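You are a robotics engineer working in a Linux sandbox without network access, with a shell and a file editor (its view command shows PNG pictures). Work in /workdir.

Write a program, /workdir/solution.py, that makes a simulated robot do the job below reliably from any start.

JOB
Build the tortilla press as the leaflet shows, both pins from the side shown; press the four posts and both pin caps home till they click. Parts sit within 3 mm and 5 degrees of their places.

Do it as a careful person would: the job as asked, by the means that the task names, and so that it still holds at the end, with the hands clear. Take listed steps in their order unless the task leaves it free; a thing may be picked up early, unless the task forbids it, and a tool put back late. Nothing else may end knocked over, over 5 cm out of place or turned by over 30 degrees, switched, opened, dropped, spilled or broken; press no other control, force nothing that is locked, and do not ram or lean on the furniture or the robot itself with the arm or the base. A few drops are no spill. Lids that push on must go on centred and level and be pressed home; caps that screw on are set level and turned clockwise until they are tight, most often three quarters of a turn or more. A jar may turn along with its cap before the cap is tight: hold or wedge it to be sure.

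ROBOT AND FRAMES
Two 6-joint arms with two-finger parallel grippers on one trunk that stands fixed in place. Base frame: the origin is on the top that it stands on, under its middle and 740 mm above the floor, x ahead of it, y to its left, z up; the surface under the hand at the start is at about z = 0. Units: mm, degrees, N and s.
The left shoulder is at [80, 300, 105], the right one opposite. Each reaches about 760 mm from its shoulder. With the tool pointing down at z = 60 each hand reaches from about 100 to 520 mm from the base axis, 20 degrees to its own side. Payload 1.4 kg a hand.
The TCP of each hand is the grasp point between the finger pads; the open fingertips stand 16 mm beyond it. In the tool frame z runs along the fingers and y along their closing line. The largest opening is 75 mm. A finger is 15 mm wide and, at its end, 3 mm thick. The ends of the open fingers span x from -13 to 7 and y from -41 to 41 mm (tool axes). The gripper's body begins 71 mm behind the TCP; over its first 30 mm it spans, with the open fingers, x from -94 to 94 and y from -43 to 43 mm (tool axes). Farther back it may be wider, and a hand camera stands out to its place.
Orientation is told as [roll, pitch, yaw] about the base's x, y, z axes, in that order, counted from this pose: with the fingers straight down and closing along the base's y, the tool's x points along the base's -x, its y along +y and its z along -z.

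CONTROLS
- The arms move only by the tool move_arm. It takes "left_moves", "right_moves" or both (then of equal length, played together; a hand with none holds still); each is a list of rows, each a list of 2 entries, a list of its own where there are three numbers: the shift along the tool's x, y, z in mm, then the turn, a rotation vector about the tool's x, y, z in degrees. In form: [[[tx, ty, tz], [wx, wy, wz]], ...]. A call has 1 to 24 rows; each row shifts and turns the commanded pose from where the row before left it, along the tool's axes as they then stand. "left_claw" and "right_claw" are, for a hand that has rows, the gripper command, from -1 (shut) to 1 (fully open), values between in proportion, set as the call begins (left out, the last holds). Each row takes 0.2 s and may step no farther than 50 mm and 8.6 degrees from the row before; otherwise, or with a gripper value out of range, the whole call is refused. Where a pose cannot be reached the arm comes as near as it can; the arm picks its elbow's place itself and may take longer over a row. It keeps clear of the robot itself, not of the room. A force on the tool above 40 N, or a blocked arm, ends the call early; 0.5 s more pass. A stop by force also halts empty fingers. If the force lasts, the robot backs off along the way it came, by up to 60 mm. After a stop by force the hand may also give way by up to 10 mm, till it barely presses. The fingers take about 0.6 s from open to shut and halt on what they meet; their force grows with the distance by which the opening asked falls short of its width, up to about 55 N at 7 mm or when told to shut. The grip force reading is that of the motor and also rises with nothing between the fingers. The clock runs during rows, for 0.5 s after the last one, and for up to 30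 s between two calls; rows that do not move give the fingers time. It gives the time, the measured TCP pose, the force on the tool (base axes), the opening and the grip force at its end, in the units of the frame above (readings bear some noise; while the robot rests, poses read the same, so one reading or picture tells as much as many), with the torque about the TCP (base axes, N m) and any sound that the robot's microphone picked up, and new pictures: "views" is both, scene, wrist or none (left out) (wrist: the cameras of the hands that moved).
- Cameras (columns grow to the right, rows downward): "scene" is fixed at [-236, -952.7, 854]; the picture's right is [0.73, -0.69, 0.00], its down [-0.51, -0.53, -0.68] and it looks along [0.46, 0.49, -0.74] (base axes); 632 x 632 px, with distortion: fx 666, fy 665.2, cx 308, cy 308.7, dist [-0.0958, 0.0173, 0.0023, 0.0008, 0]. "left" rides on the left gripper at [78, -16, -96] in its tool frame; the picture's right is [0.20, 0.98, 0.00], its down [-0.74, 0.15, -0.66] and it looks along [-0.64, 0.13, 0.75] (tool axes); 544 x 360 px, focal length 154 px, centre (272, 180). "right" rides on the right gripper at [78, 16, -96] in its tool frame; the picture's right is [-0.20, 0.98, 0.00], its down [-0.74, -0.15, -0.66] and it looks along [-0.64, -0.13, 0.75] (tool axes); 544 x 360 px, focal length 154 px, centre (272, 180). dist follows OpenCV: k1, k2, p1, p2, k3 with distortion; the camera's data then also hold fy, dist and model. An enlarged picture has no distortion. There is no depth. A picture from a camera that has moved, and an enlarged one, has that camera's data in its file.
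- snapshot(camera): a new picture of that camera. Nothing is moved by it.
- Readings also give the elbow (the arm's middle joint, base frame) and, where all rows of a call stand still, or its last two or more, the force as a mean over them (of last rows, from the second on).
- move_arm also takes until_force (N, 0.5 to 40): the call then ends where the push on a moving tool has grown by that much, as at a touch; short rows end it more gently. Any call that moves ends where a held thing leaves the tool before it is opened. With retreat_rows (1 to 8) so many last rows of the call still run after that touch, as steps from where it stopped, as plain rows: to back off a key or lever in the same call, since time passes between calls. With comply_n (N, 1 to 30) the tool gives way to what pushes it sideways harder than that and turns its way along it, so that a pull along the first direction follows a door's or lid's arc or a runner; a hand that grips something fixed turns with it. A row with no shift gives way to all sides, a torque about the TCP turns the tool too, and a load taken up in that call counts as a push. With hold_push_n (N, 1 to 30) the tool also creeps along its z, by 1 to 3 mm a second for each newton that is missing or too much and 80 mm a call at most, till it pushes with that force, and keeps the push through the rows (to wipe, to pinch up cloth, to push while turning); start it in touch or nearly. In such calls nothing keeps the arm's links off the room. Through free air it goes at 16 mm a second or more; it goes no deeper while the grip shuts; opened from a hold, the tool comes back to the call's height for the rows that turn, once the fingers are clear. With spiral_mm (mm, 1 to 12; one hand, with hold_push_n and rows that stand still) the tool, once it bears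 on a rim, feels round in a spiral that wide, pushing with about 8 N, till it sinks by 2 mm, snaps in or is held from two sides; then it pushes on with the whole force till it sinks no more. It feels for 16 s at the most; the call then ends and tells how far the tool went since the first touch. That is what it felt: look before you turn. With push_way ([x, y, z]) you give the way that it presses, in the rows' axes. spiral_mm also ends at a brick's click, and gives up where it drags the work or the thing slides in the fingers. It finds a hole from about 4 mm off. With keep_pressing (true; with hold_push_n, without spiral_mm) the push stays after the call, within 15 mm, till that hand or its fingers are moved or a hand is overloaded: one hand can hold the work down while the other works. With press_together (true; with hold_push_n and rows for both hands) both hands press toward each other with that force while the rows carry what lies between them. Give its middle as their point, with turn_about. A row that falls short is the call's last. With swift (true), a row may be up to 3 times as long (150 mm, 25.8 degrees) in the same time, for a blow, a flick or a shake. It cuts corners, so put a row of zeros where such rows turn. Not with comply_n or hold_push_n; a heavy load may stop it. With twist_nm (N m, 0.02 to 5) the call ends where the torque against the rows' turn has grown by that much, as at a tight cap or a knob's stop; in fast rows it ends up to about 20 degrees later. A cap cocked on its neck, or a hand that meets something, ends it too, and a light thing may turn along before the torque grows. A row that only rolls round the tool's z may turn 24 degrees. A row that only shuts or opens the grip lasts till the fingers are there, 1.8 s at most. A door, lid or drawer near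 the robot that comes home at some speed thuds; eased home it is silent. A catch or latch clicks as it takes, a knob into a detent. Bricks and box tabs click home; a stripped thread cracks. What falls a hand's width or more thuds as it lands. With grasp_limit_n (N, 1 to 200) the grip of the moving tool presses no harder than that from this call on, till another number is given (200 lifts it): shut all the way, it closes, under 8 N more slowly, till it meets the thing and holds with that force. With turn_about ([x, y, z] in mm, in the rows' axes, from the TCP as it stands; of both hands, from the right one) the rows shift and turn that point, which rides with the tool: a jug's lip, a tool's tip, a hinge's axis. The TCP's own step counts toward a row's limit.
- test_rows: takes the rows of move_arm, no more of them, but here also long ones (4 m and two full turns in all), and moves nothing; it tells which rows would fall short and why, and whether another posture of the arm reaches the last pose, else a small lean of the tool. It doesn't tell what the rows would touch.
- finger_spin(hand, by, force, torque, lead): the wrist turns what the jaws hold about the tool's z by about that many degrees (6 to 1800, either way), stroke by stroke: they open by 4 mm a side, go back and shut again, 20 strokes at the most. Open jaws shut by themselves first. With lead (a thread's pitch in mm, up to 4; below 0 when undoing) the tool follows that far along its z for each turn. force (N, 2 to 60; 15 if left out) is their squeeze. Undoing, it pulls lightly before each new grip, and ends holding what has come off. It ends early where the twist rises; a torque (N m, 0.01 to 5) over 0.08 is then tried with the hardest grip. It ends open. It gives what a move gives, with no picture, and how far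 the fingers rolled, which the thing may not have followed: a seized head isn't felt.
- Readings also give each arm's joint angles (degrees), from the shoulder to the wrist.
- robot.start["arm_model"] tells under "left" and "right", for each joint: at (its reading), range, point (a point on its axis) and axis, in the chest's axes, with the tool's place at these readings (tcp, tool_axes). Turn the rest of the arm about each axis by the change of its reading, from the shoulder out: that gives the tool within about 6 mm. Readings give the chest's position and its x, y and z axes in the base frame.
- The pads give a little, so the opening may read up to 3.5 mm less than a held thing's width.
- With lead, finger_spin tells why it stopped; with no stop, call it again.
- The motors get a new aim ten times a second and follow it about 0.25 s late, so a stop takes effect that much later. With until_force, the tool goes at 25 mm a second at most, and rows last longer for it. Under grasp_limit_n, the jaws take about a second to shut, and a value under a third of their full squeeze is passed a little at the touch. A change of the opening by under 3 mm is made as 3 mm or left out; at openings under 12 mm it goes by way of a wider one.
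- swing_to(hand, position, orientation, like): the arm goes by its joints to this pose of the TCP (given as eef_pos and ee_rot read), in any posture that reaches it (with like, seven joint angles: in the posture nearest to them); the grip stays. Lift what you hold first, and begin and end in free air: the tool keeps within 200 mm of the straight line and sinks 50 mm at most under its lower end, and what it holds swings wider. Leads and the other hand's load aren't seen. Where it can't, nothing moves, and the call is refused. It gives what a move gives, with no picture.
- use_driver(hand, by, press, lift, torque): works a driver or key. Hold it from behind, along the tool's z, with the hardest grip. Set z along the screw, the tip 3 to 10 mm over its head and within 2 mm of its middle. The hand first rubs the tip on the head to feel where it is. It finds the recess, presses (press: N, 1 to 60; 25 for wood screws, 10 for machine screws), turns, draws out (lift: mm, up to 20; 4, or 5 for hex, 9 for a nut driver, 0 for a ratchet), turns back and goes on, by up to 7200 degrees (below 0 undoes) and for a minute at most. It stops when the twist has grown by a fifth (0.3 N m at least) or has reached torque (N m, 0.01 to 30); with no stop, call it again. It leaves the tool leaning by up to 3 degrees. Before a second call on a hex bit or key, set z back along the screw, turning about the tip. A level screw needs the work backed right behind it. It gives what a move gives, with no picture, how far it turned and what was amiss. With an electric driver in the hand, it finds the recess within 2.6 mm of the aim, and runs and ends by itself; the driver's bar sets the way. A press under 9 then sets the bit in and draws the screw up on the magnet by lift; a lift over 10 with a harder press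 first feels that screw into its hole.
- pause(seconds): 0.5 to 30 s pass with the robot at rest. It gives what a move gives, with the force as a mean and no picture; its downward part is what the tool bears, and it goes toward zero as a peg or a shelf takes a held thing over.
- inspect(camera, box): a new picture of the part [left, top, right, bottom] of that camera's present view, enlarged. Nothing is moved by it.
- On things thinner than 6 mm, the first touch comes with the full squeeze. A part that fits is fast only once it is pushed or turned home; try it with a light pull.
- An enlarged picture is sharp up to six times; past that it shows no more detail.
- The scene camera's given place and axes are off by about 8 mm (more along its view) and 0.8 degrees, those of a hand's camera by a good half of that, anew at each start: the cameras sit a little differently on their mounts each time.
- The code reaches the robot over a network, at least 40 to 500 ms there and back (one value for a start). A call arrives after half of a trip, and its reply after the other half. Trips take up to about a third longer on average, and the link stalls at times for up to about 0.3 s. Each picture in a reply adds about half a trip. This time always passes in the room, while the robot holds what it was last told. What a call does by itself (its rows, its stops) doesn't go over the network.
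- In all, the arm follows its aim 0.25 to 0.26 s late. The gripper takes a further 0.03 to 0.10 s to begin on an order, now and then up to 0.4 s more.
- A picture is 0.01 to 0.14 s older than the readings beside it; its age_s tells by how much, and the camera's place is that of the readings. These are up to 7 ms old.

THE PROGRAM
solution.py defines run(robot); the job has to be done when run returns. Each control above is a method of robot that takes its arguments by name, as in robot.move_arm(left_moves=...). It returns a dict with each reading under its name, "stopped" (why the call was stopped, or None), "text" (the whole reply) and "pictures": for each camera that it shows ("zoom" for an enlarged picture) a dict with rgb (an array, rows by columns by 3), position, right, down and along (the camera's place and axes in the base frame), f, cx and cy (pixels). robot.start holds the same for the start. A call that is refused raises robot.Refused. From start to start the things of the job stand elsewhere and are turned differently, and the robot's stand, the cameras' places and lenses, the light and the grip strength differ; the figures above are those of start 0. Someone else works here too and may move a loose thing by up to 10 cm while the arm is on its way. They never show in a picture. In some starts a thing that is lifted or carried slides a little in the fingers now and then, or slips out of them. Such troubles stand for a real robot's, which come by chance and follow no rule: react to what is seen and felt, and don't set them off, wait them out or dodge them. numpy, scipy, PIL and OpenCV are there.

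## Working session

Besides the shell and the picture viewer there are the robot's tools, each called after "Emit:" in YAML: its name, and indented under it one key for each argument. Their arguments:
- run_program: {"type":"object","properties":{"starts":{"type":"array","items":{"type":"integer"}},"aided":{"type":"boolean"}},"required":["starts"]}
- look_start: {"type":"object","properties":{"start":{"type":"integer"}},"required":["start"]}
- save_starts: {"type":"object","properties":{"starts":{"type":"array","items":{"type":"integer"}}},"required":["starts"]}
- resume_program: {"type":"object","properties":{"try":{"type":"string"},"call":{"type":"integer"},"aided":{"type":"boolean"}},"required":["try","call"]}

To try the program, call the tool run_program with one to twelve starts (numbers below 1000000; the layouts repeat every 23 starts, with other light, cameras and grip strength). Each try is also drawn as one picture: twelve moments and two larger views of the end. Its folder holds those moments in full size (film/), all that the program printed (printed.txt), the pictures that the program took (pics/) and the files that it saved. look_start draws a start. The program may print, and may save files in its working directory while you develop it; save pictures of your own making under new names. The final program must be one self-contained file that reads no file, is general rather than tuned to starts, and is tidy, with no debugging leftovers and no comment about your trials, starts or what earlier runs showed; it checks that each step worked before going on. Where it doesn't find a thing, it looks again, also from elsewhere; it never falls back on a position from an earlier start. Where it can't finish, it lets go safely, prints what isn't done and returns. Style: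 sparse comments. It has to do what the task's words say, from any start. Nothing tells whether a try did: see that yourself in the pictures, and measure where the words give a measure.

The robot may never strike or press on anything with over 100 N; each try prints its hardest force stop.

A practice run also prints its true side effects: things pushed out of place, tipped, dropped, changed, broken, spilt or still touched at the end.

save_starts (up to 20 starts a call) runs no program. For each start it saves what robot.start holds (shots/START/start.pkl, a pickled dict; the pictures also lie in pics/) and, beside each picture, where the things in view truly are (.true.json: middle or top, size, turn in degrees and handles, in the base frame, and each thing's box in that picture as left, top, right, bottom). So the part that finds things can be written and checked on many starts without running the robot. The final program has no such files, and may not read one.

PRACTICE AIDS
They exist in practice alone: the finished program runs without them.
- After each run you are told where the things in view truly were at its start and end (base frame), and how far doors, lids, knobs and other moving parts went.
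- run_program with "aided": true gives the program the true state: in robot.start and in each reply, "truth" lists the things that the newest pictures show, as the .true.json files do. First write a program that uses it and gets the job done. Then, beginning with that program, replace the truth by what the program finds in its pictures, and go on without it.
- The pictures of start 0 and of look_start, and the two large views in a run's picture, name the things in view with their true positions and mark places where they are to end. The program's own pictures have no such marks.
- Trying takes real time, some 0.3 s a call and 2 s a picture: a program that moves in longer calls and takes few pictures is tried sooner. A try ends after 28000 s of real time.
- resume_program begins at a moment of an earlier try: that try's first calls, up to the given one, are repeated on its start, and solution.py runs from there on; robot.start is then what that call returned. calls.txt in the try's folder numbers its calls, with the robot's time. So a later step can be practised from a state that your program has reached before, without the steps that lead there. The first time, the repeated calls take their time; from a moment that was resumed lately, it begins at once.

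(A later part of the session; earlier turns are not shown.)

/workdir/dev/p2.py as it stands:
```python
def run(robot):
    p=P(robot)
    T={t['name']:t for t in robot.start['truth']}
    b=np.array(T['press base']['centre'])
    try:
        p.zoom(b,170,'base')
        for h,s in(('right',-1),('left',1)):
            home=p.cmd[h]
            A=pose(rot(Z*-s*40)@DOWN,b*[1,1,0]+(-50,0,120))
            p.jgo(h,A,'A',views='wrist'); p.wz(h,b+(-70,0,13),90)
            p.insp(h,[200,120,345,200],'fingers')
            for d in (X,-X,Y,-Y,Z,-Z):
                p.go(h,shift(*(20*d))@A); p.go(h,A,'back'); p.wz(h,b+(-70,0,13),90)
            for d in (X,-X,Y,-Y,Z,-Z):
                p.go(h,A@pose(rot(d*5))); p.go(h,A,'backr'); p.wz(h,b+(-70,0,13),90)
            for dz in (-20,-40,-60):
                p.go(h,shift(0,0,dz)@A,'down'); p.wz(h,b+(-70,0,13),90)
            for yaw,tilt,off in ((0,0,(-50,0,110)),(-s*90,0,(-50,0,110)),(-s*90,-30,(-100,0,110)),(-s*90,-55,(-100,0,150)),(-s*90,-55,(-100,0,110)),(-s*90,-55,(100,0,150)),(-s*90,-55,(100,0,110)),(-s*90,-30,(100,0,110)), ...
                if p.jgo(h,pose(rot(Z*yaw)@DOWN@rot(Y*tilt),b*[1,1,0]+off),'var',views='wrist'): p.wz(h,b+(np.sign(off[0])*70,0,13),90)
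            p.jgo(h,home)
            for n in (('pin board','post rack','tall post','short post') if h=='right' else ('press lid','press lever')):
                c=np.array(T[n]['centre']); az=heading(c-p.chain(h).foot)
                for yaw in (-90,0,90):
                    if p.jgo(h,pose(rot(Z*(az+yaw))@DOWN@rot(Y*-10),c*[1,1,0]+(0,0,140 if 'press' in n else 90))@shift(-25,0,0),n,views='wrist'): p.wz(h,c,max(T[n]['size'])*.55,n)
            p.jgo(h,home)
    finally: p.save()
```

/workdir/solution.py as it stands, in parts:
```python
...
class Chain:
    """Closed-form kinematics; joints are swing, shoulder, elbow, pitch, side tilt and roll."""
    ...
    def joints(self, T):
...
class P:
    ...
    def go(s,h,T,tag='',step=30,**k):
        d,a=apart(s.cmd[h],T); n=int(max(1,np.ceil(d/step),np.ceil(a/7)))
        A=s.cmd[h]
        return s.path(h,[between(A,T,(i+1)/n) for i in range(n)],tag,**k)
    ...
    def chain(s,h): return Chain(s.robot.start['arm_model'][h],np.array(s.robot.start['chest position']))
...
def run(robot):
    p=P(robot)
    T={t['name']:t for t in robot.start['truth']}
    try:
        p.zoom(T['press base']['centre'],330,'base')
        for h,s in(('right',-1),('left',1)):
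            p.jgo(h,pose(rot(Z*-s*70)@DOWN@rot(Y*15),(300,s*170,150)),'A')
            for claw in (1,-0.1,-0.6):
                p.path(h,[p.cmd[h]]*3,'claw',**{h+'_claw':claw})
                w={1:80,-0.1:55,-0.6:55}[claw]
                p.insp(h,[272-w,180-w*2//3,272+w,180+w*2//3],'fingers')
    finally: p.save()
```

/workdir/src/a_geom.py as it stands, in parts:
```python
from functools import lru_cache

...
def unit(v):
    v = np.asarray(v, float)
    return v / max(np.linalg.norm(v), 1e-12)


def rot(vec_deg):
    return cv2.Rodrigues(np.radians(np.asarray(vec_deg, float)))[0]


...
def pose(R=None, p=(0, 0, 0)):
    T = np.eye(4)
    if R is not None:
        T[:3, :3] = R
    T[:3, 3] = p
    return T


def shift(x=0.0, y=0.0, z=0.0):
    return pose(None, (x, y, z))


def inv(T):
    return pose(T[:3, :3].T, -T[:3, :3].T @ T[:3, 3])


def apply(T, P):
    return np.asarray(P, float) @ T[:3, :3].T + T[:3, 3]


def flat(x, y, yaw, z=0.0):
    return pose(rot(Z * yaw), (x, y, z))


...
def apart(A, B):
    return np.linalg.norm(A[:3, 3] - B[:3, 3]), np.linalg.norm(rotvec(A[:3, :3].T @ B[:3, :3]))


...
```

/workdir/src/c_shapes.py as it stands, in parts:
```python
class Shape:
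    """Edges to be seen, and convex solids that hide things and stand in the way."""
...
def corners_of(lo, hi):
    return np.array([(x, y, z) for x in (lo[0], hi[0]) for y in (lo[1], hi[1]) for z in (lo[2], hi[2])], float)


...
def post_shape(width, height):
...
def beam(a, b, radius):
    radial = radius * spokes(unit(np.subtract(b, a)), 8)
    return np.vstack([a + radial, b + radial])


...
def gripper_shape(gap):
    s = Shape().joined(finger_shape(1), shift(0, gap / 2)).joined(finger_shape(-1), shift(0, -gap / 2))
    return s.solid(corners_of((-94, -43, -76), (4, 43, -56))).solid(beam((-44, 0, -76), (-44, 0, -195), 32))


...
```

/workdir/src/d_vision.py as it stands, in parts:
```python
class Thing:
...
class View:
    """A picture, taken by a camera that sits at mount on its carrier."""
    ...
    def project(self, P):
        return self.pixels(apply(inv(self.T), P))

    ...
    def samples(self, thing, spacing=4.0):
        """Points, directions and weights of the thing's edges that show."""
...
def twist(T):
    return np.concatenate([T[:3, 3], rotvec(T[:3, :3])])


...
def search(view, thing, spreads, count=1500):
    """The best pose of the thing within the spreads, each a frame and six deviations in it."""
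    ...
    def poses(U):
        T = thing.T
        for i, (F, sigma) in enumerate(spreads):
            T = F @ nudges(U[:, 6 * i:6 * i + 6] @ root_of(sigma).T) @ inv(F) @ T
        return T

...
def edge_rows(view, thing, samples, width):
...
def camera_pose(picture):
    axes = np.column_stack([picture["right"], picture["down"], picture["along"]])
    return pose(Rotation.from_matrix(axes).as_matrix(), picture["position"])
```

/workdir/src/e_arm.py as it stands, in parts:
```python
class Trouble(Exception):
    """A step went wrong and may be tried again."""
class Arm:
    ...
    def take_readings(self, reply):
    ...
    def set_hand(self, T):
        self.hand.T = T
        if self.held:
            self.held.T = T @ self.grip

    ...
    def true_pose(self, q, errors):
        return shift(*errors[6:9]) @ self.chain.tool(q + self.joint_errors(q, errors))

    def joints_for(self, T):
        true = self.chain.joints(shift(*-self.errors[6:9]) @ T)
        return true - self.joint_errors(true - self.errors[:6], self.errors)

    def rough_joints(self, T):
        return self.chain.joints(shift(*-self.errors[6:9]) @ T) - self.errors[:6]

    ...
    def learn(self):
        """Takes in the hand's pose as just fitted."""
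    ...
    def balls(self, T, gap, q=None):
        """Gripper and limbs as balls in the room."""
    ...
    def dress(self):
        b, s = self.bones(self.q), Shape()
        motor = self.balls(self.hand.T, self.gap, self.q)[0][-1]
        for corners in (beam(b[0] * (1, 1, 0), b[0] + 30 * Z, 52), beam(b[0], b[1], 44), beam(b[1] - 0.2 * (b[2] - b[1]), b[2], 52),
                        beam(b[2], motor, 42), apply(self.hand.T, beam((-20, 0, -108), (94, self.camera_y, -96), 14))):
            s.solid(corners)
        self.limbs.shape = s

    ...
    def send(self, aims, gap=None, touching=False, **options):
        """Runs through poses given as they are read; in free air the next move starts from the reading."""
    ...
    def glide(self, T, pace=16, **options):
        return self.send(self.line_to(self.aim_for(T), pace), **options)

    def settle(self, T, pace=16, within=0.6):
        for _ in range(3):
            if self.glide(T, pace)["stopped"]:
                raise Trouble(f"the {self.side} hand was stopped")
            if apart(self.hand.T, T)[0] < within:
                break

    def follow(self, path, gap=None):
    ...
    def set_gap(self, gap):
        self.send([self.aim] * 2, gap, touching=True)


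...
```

View /workdir/dev/o.jpg

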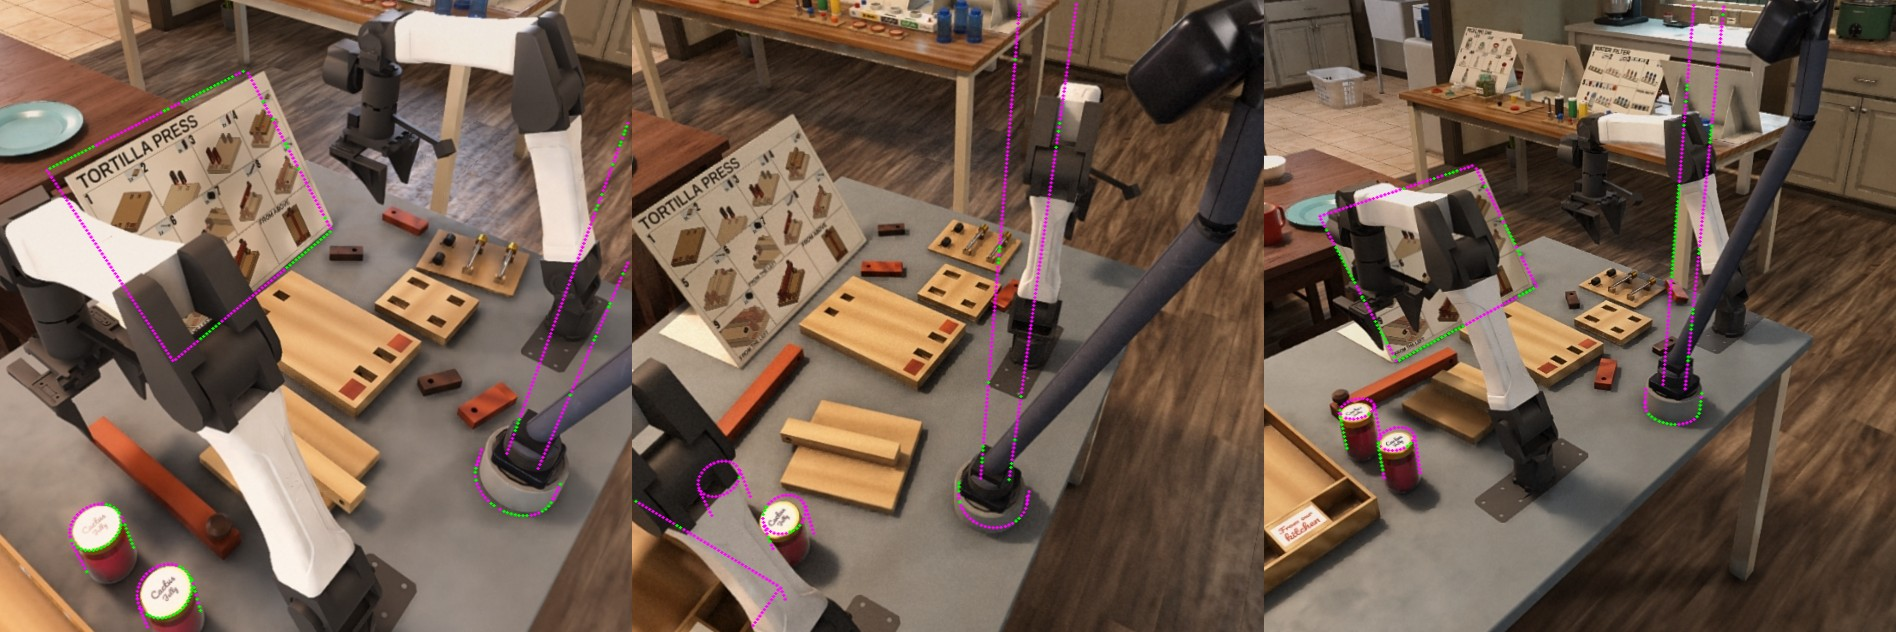

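```bash
cd /workdir; cat > src/f_cell.py <<'E'


class Lost(Trouble):
    def __init__(self, thing):
        super().__init__(f"the {thing.name} is not seen where it was expected")
        self.thing = thing


class Part(Thing):
    """A thing that rests on the table or on its parent, with the doubt about its pose (room axes)."""
    STILL = np.array([1.5, 1.5, 0.2, 0.15, 0.15, 0.6])
    PUT = np.array([2.5, 2.5, 0.3, 0.5, 0.5, 3.0])

    def __init__(self, name, shape, T=None, parent=None):
        super().__init__(name, shape, T)
        self.parent, self.doubt, self.floor, self.built = parent, self.PUT, None, False

    def middle(self):
        C = self.shape.corners()
        return apply(self.T, (C.min(0) + C.max(0)) / 2)

    def corners(self):
        return apply(self.T, self.shape.corners())

    def level(self):
        if self.floor is not None:
            up = self.T[:3, np.abs(self.T[2, :3]).argmax()]
            up, c = up * np.sign(up[2]), self.middle()
            self.T = pose(rot(unit(np.cross(up, Z)) * np.degrees(np.arccos(min(up[2], 1)))), c) @ shift(*-c) @ self.T
            self.T = shift(0, 0, self.floor - self.corners()[:, 2].min()) @ self.T


class Cell:
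    """The robot, what it knows of the table, and how it looks and gets about."""
    IN_HAND = np.array([2.0, 0.4, 2.0, 1.2, 3.0, 1.0])
    PAD = shift(-0.5, 0, 9)

    def __init__(self, robot):
        self.robot, self.things, self.clicks = robot, [], 0
        self.pictures = dict(robot.start["pictures"])
        self.arms = [Arm(self, side) for side in ("left", "right")]
        self.scene = Thing("scene camera", T=camera_pose(self.picture("scene")))
        stand = Shape().solid(beam(0 * Z, 85 * Z, 54)).solid(beam((0, 0, 60), (-180, 0, 720), 27))
        for arm in self.arms:
            foot = arm.chain.foot * (1, 1, 0)
            stand.solid(beam(foot, foot + 70 * Z, 48)).solid(foot + corners_of((-38, -100, -5), (38, 100, 3)))
        self.stand = Thing("stand", stand, np.eye(4))

    def picture(self, camera):
        if camera not in self.pictures:
            self.pictures[camera] = self.robot.snapshot(camera=camera)["pictures"][camera]
        return self.pictures[camera]

    def other(self, arm):
        return self.arms[self.arms[0] is arm]

    def move(self, **call):
        reply = self.robot.move_arm(**call)
        for arm in self.arms:
            arm.take_readings(reply)
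        self.clicks += "click" in reply["text"].lower()
        return reply

    def carry(self, thing, T, but=()):
        """Gives a thing a new pose and takes along what lies on it."""
        change, thing.T = T @ inv(thing.T), T
        for t in self.things:
            if t.parent is thing and t not in but:
                self.carry(t, change @ t.T, but)

    def screens(self, eye):
        for arm in self.arms:
            arm.dress()
        out = [(self.stand, 3)] + [(t, 0.7) for t in self.things]
        out += [(arm.hand, 0.9 if arm is eye else 3) for arm in self.arms]
        return out + [(arm.limbs, 3) for arm in self.arms if arm is not eye]

    def view(self, eye, picture):
        """eye is an arm, or None for the scene camera."""
        return View(picture, eye.hand if eye else self.scene, eye.mount if eye else np.eye(4), self.screens(eye))

    def enlarge(self, eye, box):
        reply = self.robot.inspect(camera=eye.side if eye else "scene", box=[int(v) for v in box])
        return reply["pictures"]["zoom"]

    def zoom(self, eye, points, margin=10):
        p = self.picture(eye.side if eye else "scene")
        size = np.array(p["rgb"].shape[1::-1])
        C = apply(inv(eye.hand.T @ eye.mount if eye else self.scene.T), points)
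        depth = np.maximum(C[:, 2:], 30)
        xy = C[:, :2] / depth
        xy = xy * (1 + p.get("dist", [0])[0] * np.minimum((xy ** 2).sum(1, keepdims=True), 1))
        lo, hi = (np.clip(p["f"] * v + (p["cx"], p["cy"]), 0, size) for v in ((xy - margin / depth).min(0), (xy + margin / depth).max(0)))
        half = size / 2 * max(1 / 6, *((hi - lo) / size))
        middle = np.clip((lo + hi) / 2, half, size - half)
        return self.view(eye, self.enlarge(eye, [*(middle - half), *(middle + half)]))

    def observe(self, eyes, resting, focus, margin=10):
        """Refines the hands that look, what they hold and the resting things (parents first)."""
        views = [self.zoom(eye, focus, margin + (2 * np.linalg.norm(eye.spread()[:3]) if eye else 20)) for eye in eyes]
        arms = [eye for eye in eyes if eye]
        for thing in resting:
            thing.level()
        everything = self.things + [arm.hand for arm in arms]
        before, results = [t.T for t in everything], []
        for times in (1, 2.5, 5):
            score, worst = self.match(eyes, views, resting, times)
            results.append((score - 0.02 * times, worst, times, [(t.T, t.covariance) for t in everything]))
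            for t, T in zip(everything, before):
                t.T = T
            if score > 0.78:
                break
        score, worst, times, state = max(results, key=lambda r: r[0])
        if score < 0.5:
            raise Lost(worst)
        for t, (T, covariance) in zip(everything, state):
            t.T, t.covariance = T, covariance
        for arm in arms:
            arm.learn()
        for thing in resting:
            thing.doubt = np.minimum(thing.doubt, Part.STILL if thing.floor is not None else 1.5)
        return views

    def match(self, eyes, views, resting, times):
        arms = [eye for eye in eyes if eye]
        spreads = {t: (shift(*t.middle()), t.doubt * (times, times, 1, 1, 1, times)) for t in resting}
        ties = [Tie(t.parent if t.parent in resting else None, t, *spreads[t]) for t in resting]
        for arm in arms:
            spreads[arm] = (arm.hand.T, arm.spread())
            ties.append(Tie(None, arm.hand, *spreads[arm]))
            if arm.held:
                ties.append(Tie(arm.hand, arm.held, arm.hand.T @ self.PAD, self.IN_HAND * times))
        held, root = [arm.held for arm in arms if arm.held], resting[0] if resting else None
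        for eye, view in sorted(zip(eyes, views), key=lambda pair: pair[0] is not None) if root else ():
            if eye:
                T = search(view, root, [spreads[root], (eye.hand.T, spreads[eye][1] * (0.8 + 0.4 * times))])
                eye.set_hand(root.T @ inv(T) @ eye.hand.T)
            else:
                self.carry(root, search(view, root, [spreads[root]]))
        if root and resting[1:]:
            was = root.T
            fit([(view, root) for view in views], [root] + held + [arm.hand for arm in arms], [t for t in ties if t.b not in resting[1:]])
            root.T, now = was, root.T
            self.carry(root, now)
        for thing in resting[1:]:
            view = max(views, key=lambda v: len(v.samples(thing)[0]))
            self.carry(thing, search(view, thing, [(shift(*thing.middle()), spreads[thing][1])], 600))
        for eye, view in zip(eyes, views):
            if eye and eye.held:
                eye.held.T = search(view, eye.held, [(eye.hand.T @ self.PAD, self.IN_HAND * times)], 900)
        sights = [(view, thing) for view in views for thing in resting + held]
        was = [t.T for t in resting]
        quality = fit(sights, resting + held + [arm.hand for arm in arms], ties, 4.0)
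        for thing, T in zip(resting, was):
            thing.T, now = T, thing.T
            self.carry(thing, now, resting)
        shares = {}
        for (view, thing), (share, count) in zip(sights, quality):
            key = (view, thing) if thing is root and view.carrier is not self.scene else (None, thing)
            shares[key] = max(shares.get(key, 0), share * min(1, count / 15))
        key = min(shares, key=shares.get)
        return shares[key], key[1]

    def gaps(self, centres, radii, ignore=()):
        """How far each ball is from the table and the things on it."""
        out = centres[:, 2] - radii
        for thing in self.things + [self.stand]:
            if thing not in ignore:
                P = apply(inv(thing.T), centres)
                for solid in thing.shape.solids:
                    if (((P - solid.centre) ** 2).sum(1) < (solid.radius + radii + 30) ** 2).any():
                        out = np.minimum(out, solid.distance(P) - radii)
        return out

    def room(self, arm, T, gap, ignore=(), q=None):
        """The clearance of each ball of the arm as a multiple of what it should have."""
        centres, radii = arm.balls(T, gap, q)
        needed = np.minimum(1.3 + 0.07 * np.linalg.norm(centres - apply(T, self.PAD[:3, 3]), axis=1), 16)
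        needed[:24] = 2.0
        return self.gaps(centres, radii, ignore) / needed

    @staticmethod
    def spacing(a, b):
        return (np.linalg.norm(a[0][:, None] - b[0], axis=2) - a[1][:, None] - b[1]).min()

    def freedom(self, arm, q, gap):
        T, other = arm.true_pose(q, arm.errors), self.other(arm)
        free = self.room(arm, T, gap, [arm.held], q)
        free[:24] /= 5
        free = [free.min()]
        mine, theirs = arm.balls(T, gap, q), other.balls(other.hand.T, other.gap, other.q)
        if arm.held:
            P = np.vstack([arm.held.shape.edges[::14, :3], arm.held.shape.corners()])
            load = apply(T @ arm.grip, P), np.zeros(len(P))
            free.append(self.gaps(*load, [arm.held]).min() / 12)
            mine = np.vstack([mine[0], load[0]]), np.concatenate([mine[1], load[1]])
        return min(*free, self.spacing(mine, theirs) / 20)

    def raised(self, arm, q, up, back):
        T = arm.chain.tool(q)
        out = (T[:3, 3] - arm.chain.foot) * (1, 1, 0)
        inward = unit(out) * min(back, max(np.linalg.norm(out) - 230, 0))
        return np.clip(arm.chain.joints(shift(*(up * Z - inward)) @ T), Chain.LOW + (1, 1, 12, 1, 1, 1), Chain.HIGH - 1)

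    def route(self, arm, goal, gap):
        """A way by the joints that keeps clear of everything known, or None."""
        ends = [self.freedom(arm, q, gap) for q in (arm.q, goal)]
        best = (0.55, None)
        for up, back in ((0, 0), (30, 0), (65, 15), (60, 110), (110, 60), (120, 200), (190, 130), (200, 300)):
            path = [arm.q] + [self.raised(arm, q, up, back) for q in (arm.q, goal) if up] + [goal]
            Q = np.vstack([np.linspace(a, b, 2 + int(np.abs((b - a) * (1, 1, 1, 0.5, 0.5, 0.4)).max() / 2.5))[1:] for a, b in zip(path, path[1:])])
            least = 9
            for q in Q[:-1]:
                wanted = min(1.5, *(max(0.8 * e, 0.05) + np.abs(q - p).max() / 25 for e, p in zip(ends, (arm.q, goal))))
                least = min(least, (self.freedom(arm, q, gap) - min(0, *ends)) / wanted)
                if least < best[0]:
                    break
            if least >= 1:
                return path
            best = max(best, (least, path), key=lambda b: b[0])
        return best[1]

    def travel(self, arm, goal, gap=None):
        """Goes to a pose or to joint angles, first sending the other arm away if it is in the way."""
        goal = arm.joints_for(goal) if goal.ndim == 2 else goal
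        if arm.chain.slack(goal) < -3:
            raise Trouble(f"the {arm.side} hand cannot reach its aim")
        widest = max(arm.gap, gap or 0)
        path = self.route(arm, goal, widest)
        if path is None:
            raise Trouble(f"the {arm.side} hand finds no free way")
        if arm.follow(path, gap)["stopped"]:
            raise Trouble(f"the {arm.side} hand was stopped on its way")

    def park(self, arm):
        q = np.array([55.0 * arm.sign, -18, 105, 70, 0, 0])
        if np.abs(q - arm.q).max() > 5:
            self.travel(arm, q)

    def find_fingers(self, arm):
        """Finds where the hand's camera truly sits from the outline of the fingers."""
        camera, sights = Thing(T=np.eye(4)), []
        for gap, half in ((75, 84), (24, 57)):
            if abs(arm.gap - gap) > 3:
                arm.set_gap(gap)
            p = self.picture(arm.side)
            box = [p["cx"] - half, p["cy"] - half / 1.5, p["cx"] + half, p["cy"] + half / 1.5]
            fingers = gripper_shape(arm.gap)
            fingers.solids = []
            sights.append((View(self.enlarge(arm, box), camera, arm.mount), Thing("fingers", fingers, np.eye(4))))
        spread = (arm.mount, np.array([4.5, 4.5, 8, 0.4, 0.4, 0.4]))
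        tie, results = Tie(None, camera, *spread), []
        for view, fingers in sights:
            camera.T = np.eye(4)
            camera.T = inv(search(view, fingers, [spread], 3000))
            results.append((min(share for share, _ in fit(sights, [camera], [tie], 8.0)), camera.T))
        share, T = max(results, key=lambda r: r[0])
        if share > 0.7:
            arm.mount = T @ arm.mount
        return share > 0.7
E
cat > src/h_plan.py <<'E'


Grasp = namedtuple("Grasp", "T width opening cost")
Transfer = namedtuple("Transfer", "arm grasp source target")


def grasp(point, closing, approach, width, cost=0.0, spare=13):
    """The tool's pose on a part, with the pads' middle at the point."""
    y, z = unit(closing), unit(approach)
    return Grasp(pose(np.column_stack([np.cross(y, z), y, z]), point) @ inv(Cell.PAD), width, min(width + spare, 75), cost)


def post_grasps(width, height):
    out = []
    for flip in (-1, 1):
        for closing, face, across, depth in ((X, Y, width, 8), (Y, X, 16, width / 2)):
            for angle in np.arange(-180, 180, 7.5):
                back = np.cos(np.radians(angle)) * Z + np.sin(np.radians(angle)) * face
                aside = face * np.clip(2 * back @ face, -1, 1) * max(11.3 - depth, 0)
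                out.append(grasp(aside + (height - 11) * Z, flip * closing, -back, across, 0.3 * (across == 16)))
                if 35 < abs(angle) < 145:
                    out.append(grasp(aside + height / 2 * Z, flip * closing, -back, across))
                if abs(abs(angle) - 90) < 20 or abs(angle) > 130:
                    out += [grasp(aside + z * Z, flip * closing, -back, across, 1.5, 7) for z in (9, height - 8)]
        if height < 66:
            out += [grasp(3.3 * side * Y + height / 2 * Z, flip * Z, -side * Y + lean * X, height, 1.0, 11)
                    for side in (-1, 1) for lean in (-0.3, 0, 0.3)]
    return out


def bar_grasps(middle, z, offsets):
    return [grasp((middle + dx, 0, z), flip * Y, rot(Y * tilt) @ -Z, 30, (dx / 25) ** 2, 16)
            for flip in (-1, 1) for tilt in range(-45, 46, 5) for dx in offsets]


def round_grasps(ends):
    out = [grasp(1.2 * Z, flip * X, rot(X * tilt) @ -Z, 18, spare=11) for flip in (-1, 1) for tilt in range(-55, 56, 5)]
    if ends:
        out += [grasp(3 * Z, flip * Y, -Z, 18, spare=11) for flip in (-1, 1)]
    return out


def spun(T, angles):
    """Poses of a round part that differ only by a turn about its axis."""
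    y = T[:3, 1]
    x = unit(np.cross(y, Z)) if abs(y[2]) < 0.9 else T[:3, 0]
    return [pose(np.column_stack([x, y, np.cross(x, y)]), T[:3, 3]) @ pose(rot(Y * a)) for a in angles]


class Station:
    """Equivalent poses of a part, the way the hand comes in (room offsets) and a price on tool poses."""

    def __init__(self, poses, ways=((0, 0, 40),), cost=0.0, price=None, on=None, ignore=()):
        self.poses, self.ways, self.cost, self.price, self.on = np.array(poses), ways, cost, price, on
        self.ignore = list(ignore)


def tilt_of(tools):
    return np.degrees(np.arccos(np.clip(-tools[..., 2, 2], -1, 1)))


class Planner:
    """Finds the cheapest series of up to three pick-and-place transfers; clearances are checked as needed."""
    EXTREMES = np.array([(78, 0, -96, 18), (-92, 30, -45, 0), (-92, -30, -45, 0), (-44, 0, -180, 40)], float)
    TRANSFER = 7.0

    def __init__(self, cell, part, grasps, stations):
        self.cell, self.part, self.grasps, self.stations = cell, part, grasps, stations
        self.frames = np.array([g.T for g in grasps])
        self.costs = [np.hstack([self.posture_costs(arm, s) for arm in cell.arms]) for s in stations]
        self.checked = set()

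    def posture_costs(self, arm, station):
        tools = station.poses[:, None] @ self.frames
        cost = (tilt_of(tools) / 45) ** 2 + station.cost
        for way in [(0, 0, 0), *station.ways]:
            q = arm.rough_joints(shift(*way) @ tools)
            slack = arm.chain.slack(q)
            extra = (np.maximum(13 - slack, 0) / 6) ** 2 + (np.maximum(75 - q[..., 2], 0) / 30) ** 2
            cost = cost + np.where(slack < 2, np.inf, extra) / (1 + len(station.ways))
        low = (tools[..., 2, :3] @ self.EXTREMES[:, :3].T + tools[..., 2, 3:] - self.EXTREMES[:, 3]).min(-1)
        return np.where((low < 6) | (tilt_of(tools) > 68), np.inf, cost + (station.price(arm, tools) if station.price else 0))

    def check(self, s, k):
        """Adds the cost of tight clearance to a choice; true if that had been done already."""
        v = self.costs[s][:, k].argmin()
        if (s, v, k) in self.checked:
            return True
        self.checked.add((s, v, k))
        station, arm, g = self.stations[s], self.cell.arms[k // len(self.grasps)], self.grasps[k % len(self.grasps)]
        tool = station.poses[v] @ g.T
        ways = [np.zeros(3), *station.ways, np.array(station.ways[0]) / 2]
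        room = np.min([self.cell.room(arm, shift(*w) @ tool, g.opening, [self.part] + station.ignore) for w in ways], 0)
        tips, rest = room[:24].min(), room[24:].min()
        self.costs[s][v, k] += np.inf if min(tips, rest) < 0.5 else 6 * max(1.0 - tips, 0) ** 2 + 4 * max(1.5 - rest, 0) ** 2
        return False

    def solve(self):
        """Station 0 is where the part is and the last one where it has to go."""
        own = np.tile([g.cost + self.TRANSFER for g in self.grasps], 2)
        C = np.array([c.min(0) for c in self.costs])
        for _ in range(6000):
            at, layers = np.where(np.arange(len(C)) == 0, 0, np.inf), []
            for _ in range(3):
                taking = at[:-1, None] + C[:-1]
                putting = taking.min(0) + own + C
                at = putting.min(1)
                layers.append((at[-1], taking, putting))
            depth = int(np.argmin([layer[0] for layer in layers]))
            self.total = layers[depth][0]
            if not np.isfinite(self.total):
                break
            steps, target = [], len(C) - 1
            for _, taking, putting in layers[depth::-1]:
                k = putting[target].argmin()
                steps.insert(0, (taking[:, k].argmin(), k, target))
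                target = steps[0][0]
            touched = [(s, k) for a, k, b in steps for s in (a, b)]
            if all([self.check(s, k) for s, k in touched]):
                n = len(self.grasps)
                return [Transfer(self.cell.arms[k // n], self.grasps[k % n], self.chosen(a, k), self.chosen(b, k)) for a, k, b in steps]
            for s, k in touched:
                C[s, k] = self.costs[s][:, k].min()
        raise Trouble(f"no hand can bring the {self.part.name} to its place")

    def chosen(self, s, k):
        return self.stations[s], self.stations[s].poses[self.costs[s][:, k].argmin()]
E
sed -i 's/^from functools import lru_cache/from collections import namedtuple\nfrom functools import lru_cache/' src/a_geom.py
cat > src/i_job.py <<'E'


POSTS = {"short post": (24, 60, HINGE_X), "tall post": (32, 84, FULCRUM_X)}
HALF_TURN = pose(rot(Z * 180))


class Builder:
    def __init__(self, cell):
        self.cell = cell
        self.base = cell.named("press base")[0]

    def loose(self, name):
        return [t for t in self.cell.named(name) if not t.built]

    def check_grip(self, arm, width):
        if not width - 5 < arm.gap < width + 3:
            raise Lost(arm.held)

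    def pick(self, part, step):
        cell, arm, g = self.cell, step.arm, step.grasp
        on_part, planned = inv(part.T) @ step.source[1] @ g.T, part.T
        resting = [part.parent, part] if part.parent else [part]
        cell.park(cell.other(arm))
        cell.travel(arm, shift(0, 0, 40) @ part.T @ on_part, g.opening)
        for height in (22, 22, None):
            aimed = inv(arm.hand.T) @ part.T
            cell.observe([arm], resting, part.corners(), 45 if part.parent else 14)
            distance, angle = apart(planned @ on_part, part.T @ on_part)
            if distance > 12 or angle > 12:
                raise Trouble(f"the {part.name} has moved")
            distance, angle = apart(aimed @ on_part, inv(arm.hand.T) @ part.T @ on_part)
            if distance < 4 and angle < 3 or height is None:
                break
            arm.settle(shift(0, 0, height) @ part.T @ on_part, within=1.5)
        arm.settle(shift(0, 0, 20) @ part.T @ on_part, within=1.2)
        arm.settle(part.T @ on_part, 8, 0.9)
        arm.set_gap(0)
        arm.held, arm.grip, arm.width = part, inv(on_part), g.width
        slip = (inv(arm.hand.T) @ part.T @ on_part)[:3, 3]
        arm.grip = shift(slip[0], 0, slip[2]) @ arm.grip
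        part.parent = part.floor = None
        self.check_grip(arm, g.width)
        arm.glide(shift(0, 0, 38) @ arm.hand.T)
        self.check_grip(arm, g.width)

    def steer(self, arm, T, pace=12, within=0.6):
        arm.settle(T @ inv(arm.grip), pace, within)
        self.check_grip(arm, arm.width)

    def let_go(self, arm, opening, parent, floor, way=(0, 0, 40)):
        part, arm.held = arm.held, None
        part.parent, part.floor, part.doubt = parent, floor, Part.PUT
        arm.set_gap(opening)
        arm.aim = arm.read
        arm.glide(shift(*way) @ arm.hand.T, 12)
        part.level()

    def put_down(self, part, step):
        cell, arm, (station, target) = self.cell, step.arm, step.target
        parent = station.on
        spot = inv(parent.T) @ target
        floor = apply(target, part.shape.corners())[:, 2].min()
        cell.travel(arm, shift(0, 0, 40) @ target @ inv(arm.grip))
        self.check_grip(arm, arm.width)
        for height in (8, None):
            focus = np.vstack([part.corners(), apply(parent.T @ spot, part.shape.corners())])
            cell.observe([arm], [parent], focus, 45)
            if height:
                self.steer(arm, shift(0, 0, height) @ parent.T @ spot, within=1.5)
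        self.steer(arm, shift(0, 0, 4) @ parent.T @ spot, within=1.5)
        arm.glide(shift(0, 0, -0.8) @ parent.T @ spot @ inv(arm.grip), 3, touching=True)
        self.let_go(arm, step.grasp.opening, parent, floor)

    def post_stations(self, post):
        height, out = POSTS[post.name][1], []
        for x, y in ((-25, -55), (-25, 0), (-25, 55), (25, -55), (25, 55)):
            for yaw in range(0, 360, 20):
                T = self.base.T @ flat(x, y, yaw, DECK)
                if yaw < 180:
                    out.append(Station([T, T @ HALF_TURN], on=self.base))
                if x < 0:
                    T = self.base.T @ flat(0, 0.9 * y, yaw, DECK + 8) @ pose(rot(X * 90)) @ shift(0, 0, -height / 2)
                    out.append(Station([T, T @ HALF_TURN], on=self.base))
        return out

    def plan_post(self, post, side):
        width, height, x = POSTS[post.name]
        seat = self.base.T @ shift(x, side * POST_Y, DECK - SOCKET_DEPTH)
        goal = Station([seat, seat @ HALF_TURN], [(0, 0, 45)], price=lambda arm, tools: (tilt_of(tools) / 9) ** 2)
        return Planner(self.cell, post, post_grasps(width, height), [Station([post.T])] + self.post_stations(post) + [goal]).solve()

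    def fit_post(self, name, side):
        post = min(self.loose(name), key=lambda t: np.linalg.norm(t.middle() - self.base.middle()))
        for _ in range(5):
            steps = self.plan_post(post, side)
            self.pick(post, steps[0])
            if len(steps) == 1:
                return self.insert_post(post, steps[0])
            self.put_down(post, steps[0])

    def insert_post(self, post, step):
        cell, arm, base = self.cell, step.arm, self.base
        seat = inv(base.T) @ step.target[1]
        cell.travel(arm, base.T @ shift(0, 0, 45) @ seat @ inv(arm.grip))
        for i in range(4):
            focus = np.vstack([post.corners(), apply(base.T @ seat, (0, 0, 15))])
            cell.observe([arm], [base], focus, 40 if i == 0 else 25)
            print('  post err', twist(inv(base.T @ seat) @ post.T).round(2))
            if i < 3:
                self.steer(arm, base.T @ shift(0, 0, 19) @ seat, within=0.4)
        for z in (12, 6, 0):
            r = arm.glide(base.T @ shift(0, 0, z) @ seat @ inv(arm.grip), 3, touching=True)
            print(z, twist(inv(base.T @ seat) @ post.T).round(2), arm.force, r['stopped'], cell.clicks)
        cell.observe([arm], [base], focus, 25)
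        print('  post err', twist(inv(base.T @ seat) @ post.T).round(2))
        for f in (10, 15, 20, 25, 30):
            c = cell.clicks
            r = arm.send([arm.aim] * 5, touching=True, hold_push_n=f, push_way=(-arm.read[2, :3]).tolist())
            print(f, twist(inv(base.T @ seat) @ post.T).round(2), arm.force, r['stopped'], cell.clicks)
            if cell.clicks > c:
                break
        print([l for l in r['text'].split('\n') if not l.startswith(('left_', 'right_', 'chest'))])
        cell.observe([arm], [base], focus, 25)
        print('  post err', twist(inv(base.T @ seat) @ post.T).round(2))
        self.let_go(arm, step.grasp.opening, base, None)
        post.built = True
E
cat > dev/hooks.py <<'E'


import pickle, time, os, traceback, sys
np.set_printoptions(precision=2, suppress=True, linewidth=200)
LOG = open('log.txt', 'w')
STATE = dict(calls=0, obs=0, t0=time.time())


def log(*a):
    print(f"[{STATE['calls']}]", *a, file=LOG, flush=True)


def _draw(view, things):
    im = np.ascontiguousarray(view.rgb).copy()
    for t in things:
        s = view.samples(t, 5)
        if len(s[0]) < 1: continue
        tr = edge_rows(view, t, s, 0.8)[2]
        for u, w in zip(view.project(apply(t.T, s[0])), tr):
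            cv2.circle(im, tuple(int(v) for v in u * 16), 14, (0, 255, 0) if w > .5 else (255, 0, 255), -1, cv2.LINE_AA, 4)
    return im


class Spy:
    def __init__(s, robot):
        s._r = robot; s.start = robot.start; s.Refused = robot.Refused

    def __getattr__(s, n):
        if n.startswith('_'): raise AttributeError(n)
        f = getattr(s._r, n)

        def g(**k):
            STATE['calls'] += 1
            r = f(**k)
            if n == 'move_arm':
                extra = [l for l in r['text'].split('\n') if not l.startswith(('left_', 'right_', 'chest', 't:', 'left joints', 'right joints'))]
                for h in ('left', 'right'):
                    if h + '_moves' in k:
                        log('   mv', h[0], len(k[h + '_moves']), 't', r['t'], r[h + '_eef_pos'], 'F', r[h + '_force'], 'gap', r[h + '_finger_gap'],
                            {a: np.round(b, 2).tolist() for a, b in k.items() if 'moves' not in a} or '', r['stopped'] or '', extra or '')
            if r.get('truth'): STATE['truth'] = r['truth']
            return r
        return g

    def __getstate__(s): return {}


def _wrap():
    observe, match, zoom, solve, fingers = Cell.observe, Cell.match, Cell.zoom, Planner.solve, Cell.find_fingers
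    os.makedirs('obs', exist_ok=True)
    seen = []

    def zoom2(self, *a, **k):
        v = zoom(self, *a, **k); seen.append(v); return v

    def match2(self, *a, **k):
        r = match(self, *a, **k); STATE['m'].append(f'{r[0]:.2f} {r[1].name}'); return r

    def observe2(self, eyes, resting, *a, **k):
        seen.clear(); STATE['m'] = []; STATE['obs'] += 1
        things = resting + [e.held for e in eyes if e and e.held]
        e0 = ([e for e in eyes if e] or [None])[0]
        ref = lambda: e0.hand.T if e0 else np.eye(4)
        was = [inv(ref()) @ t.T for t in things]
        try:
            return observe(self, eyes, resting, *a, **k)
        finally:
            log('obs', [e.side[0] if e else 's' for e in eyes], STATE['m'], *[f"{t.name}: {twist(inv(w) @ inv(ref()) @ t.T).round(1)}" for t, w in zip(things, was)])
            for i, v in enumerate(seen):
                cv2.imwrite(f"o{STATE['calls']:04d}_{i}.jpg", _draw(v, things)[:, :, ::-1], [1, 88])

    def solve2(self):
        t = time.time(); steps = solve(self)
        log('plan', self.part.name, f'{self.total:.1f} {time.time() - t:.1f}s', *[describe(s) for s in steps])
        return steps

    def fingers2(self, arm):
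        m = arm.mount; r = fingers(self, arm); log('fingers', arm.side, r, twist(inv(m) @ arm.mount)); return r

    Cell.observe, Cell.match, Cell.zoom, Planner.solve, Cell.find_fingers = observe2, match2, zoom2, solve2, fingers2


def describe(s):
    a, b = s.source[1] @ s.grasp.T, s.target[1] @ s.grasp.T
    return f"| {s.arm.side[0]} w{s.grasp.width}/{s.grasp.opening} tilt {tilt_of(a) * np.sign(a[2, 0] + 1e-6):.0f}>{tilt_of(b) * np.sign(b[2, 0] + 1e-6):.0f} to {b[:3, 3].round()}"


def from_truth(cell, truth):
    shapes = {'press base': base_shape, 'press lid': lid_shape, 'press lever': lever_shape, 'hinge pin': pin_shape, 'pin cap': cap_shape, 'pin board': board_shape,
              'post rack': rack_shape, 'gift crate': crate_shape, 'cactus jelly jar': jar_shape, 'tortilla press leaflet': leaflet_shape}
    for t in truth:
        n, (x, y, z), yaw = t['name'], t['centre'], t['yaw']
        if n in POSTS:
            w, h, _ = POSTS[n]
            p = Part(n, post_shape(w, h), flat(x, y, yaw + 270, 8) @ pose(rot(X * 90)) @ shift(0, 0, -h / 2))
        else:
            T = {'hinge pin': flat(x, y, yaw, z) @ shift(0, -38), 'pin cap': flat(x, y, yaw + 180, z)}.get(n, flat(x, y, yaw + 90) @ shift({'press lid': -13, 'press lever': -14.5}.get(n, 0)))
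            p = Part(n, shapes[n](), T)
        if 'pin' not in n or 'board' in n: p.floor = 0
        cell.things.append(p)


Cell.named = lambda self, name: [t for t in self.things if t.name == name]


def checkpoint(name, obj):
    pickle.dump(obj, open(f'cp_{name}_{STATE["calls"]}.pkl', 'wb'))
E
cat > dev/m1.py <<'E'
def run(robot):
    _wrap()
    print(os.getcwd(), os.path.exists('/workdir/dev/c.py'), __name__)
    cell = Cell(Spy(robot))
    from_truth(cell, robot.start['truth'])
    for arm in cell.arms: cell.find_fingers(arm)
    b = Builder(cell)
    b.fit_post('short post', 1)
    b.fit_post('tall post', 1)
    print(time.time()-STATE['t0'])
E
cat > dev/pl.py <<'E'
from c import *
import os,json
os.makedirs('/tmp/w',exist_ok=True); os.chdir('/tmp/w')
exec(open('/workdir/dev/hooks.py').read())
class Fake:
    def __init__(s,n): s.start=pickle.load(open(f'/workdir/shots/{n}/start.pkl','rb'))
def truth(s):
    T=[];seen=set()
    for c in ['scene','left','right']:
        for t in json.load(open(f'/workdir/shots/{s}/pics/000_{c}.true.json'))['things']:
            k=(t['name'],tuple(t['centre']))
            if k not in seen: seen.add(k); T.append(t)
    N={t['name']:t for t in T}
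    if 'tortilla press leaflet' not in N: T.append(dict(name='tortilla press leaflet',centre=[602,N['press base']['centre'][1]-30,0],yaw=-90))
    if 'pin board' not in N:
        p=max([t for t in T if t['name']=='hinge pin'],key=lambda t:t['centre'][0]); T.append(dict(name='pin board',centre=[p['centre'][0]-.5,p['centre'][1]+4,0],yaw=p['yaw']-90))
    return T
def world(s):
    cell=Cell(Fake(s)); from_truth(cell,truth(s)); return cell
if __name__=='__main__':
  for s in map(int,sys.argv[1:]):
    cell=world(s); b=Builder(cell)
    for n in POSTS:
        for p in cell.named(n):
            t=time.time()
            try: print(s,n,p.middle().round(),*map(describe,b.plan_post(p,1)),'%.1fs'%(time.time()-t))
            except Trouble as e: print(s,e,time.time()-t)
E
cat src/*.py dev/hooks.py dev/m1.py > solution.py; cd dev; python3 pl.py 0 11 13 21
```

```text
0 short post [ 398. -738.    8.] | r w24/37 tilt -30>-30 to [ 287. -374.   45.] | r w24/37 tilt 30>-60 to [ 304. -305.   79.] | r w24/37 tilt 0>0 to [ 388. -342.   69.] 0.4s
0 short post [ 102. -501.    8.] | r w24/37 tilt -38>52 to [ 264. -360.   62.] | r w24/37 tilt 0>0 to [ 388. -342.   69.] 0.4s
0 tall post [  69. -693.    8.] | r w32/45 tilt -30>60 to [ 316. -412.  104.] | r w16/29 tilt -7>-7 to [ 183. -349.   93.] 0.3s
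0 tall post [ 402. -669.    8.] | r w32/45 tilt -30>60 to [ 316. -412.  104.] | r w16/29 tilt -7>-7 to [ 183. -349.   93.] 0.2s
11 short post [204. 227.   8.] | l w24/37 tilt 0>0 to [346.  87.  46.] | l w24/37 tilt 30>-60 to [305.  64.  79.] | l w24/37 tilt 7>7 to [440.  95.  69.] 0.8s
11 short post [145. 151.   8.] | r w24/37 tilt -30>60 to [322.   7.  80.] | l w24/37 tilt -7>-7 to [440.  96.  69.] 0.4s
11 tall post [391. -98.   8.] | l w32/45 tilt -30>60 to [306. 120. 104.] | l w32/45 tilt -7>-7 to [236.  96.  93.] 0.2s
11 tall post [ 415. -209.    8.] | r w32/45 tilt 23>-68 to [303.  68.  71.] | l w32/45 tilt -7>-7 to [236.  96.  93.] 0.4s
13 short post [155. 196.   8.] | l w24/37 tilt 0>0 to [347.  88.  46.] | l w24/37 tilt 30>-60 to [305.  64.  79.] | l w24/37 tilt 7>7 to [440.  95.  69.] 1.4s
13 short post [126. -93.   8.] | r w24/37 tilt -38>52 to [318.   5.  81.] | l w24/37 tilt -7>-7 to [440.  96.  69.] 0.3s
13 tall post [ 469. -247.    8.] | r w32/45 tilt 30>-60 to [319. 114. 103.] | l w32/45 tilt -7>-7 to [236.  96.  93.] 0.3s
13 tall post [139.  40.   8.] | l w32/45 tilt -30>60 to [306. 120. 104.] | l w32/45 tilt -7>-7 to [236.  96.  93.] 0.3s
21 short post [415. -71.   8.] | r w24/37 tilt -30>60 to [330.  29.  80.] | l w16/29 tilt 0>0 to [199.  73.  69.] 0.3s
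21 short post [127. -74.   8.] | r w24/37 tilt 23>-68 to [329.  81.  78.] | l w24/37 tilt 0>0 to [199.  73.  69.] 0.5s
21 tall post [ 438. -284.    8.] | r w32/45 tilt 0>0 to [298.  44.  46.] | r w32/45 tilt 30>-60 to [327. 136. 103.] | l w16/29 tilt -15>-15 to [400.  66.  93.] 0.7s
21 tall post [  32. -140.    8.] | r w32/45 tilt -30>60 to [262.  41. 104.] | l w16/29 tilt -15>-15 to [400.  66.  93.] 0.2s
```

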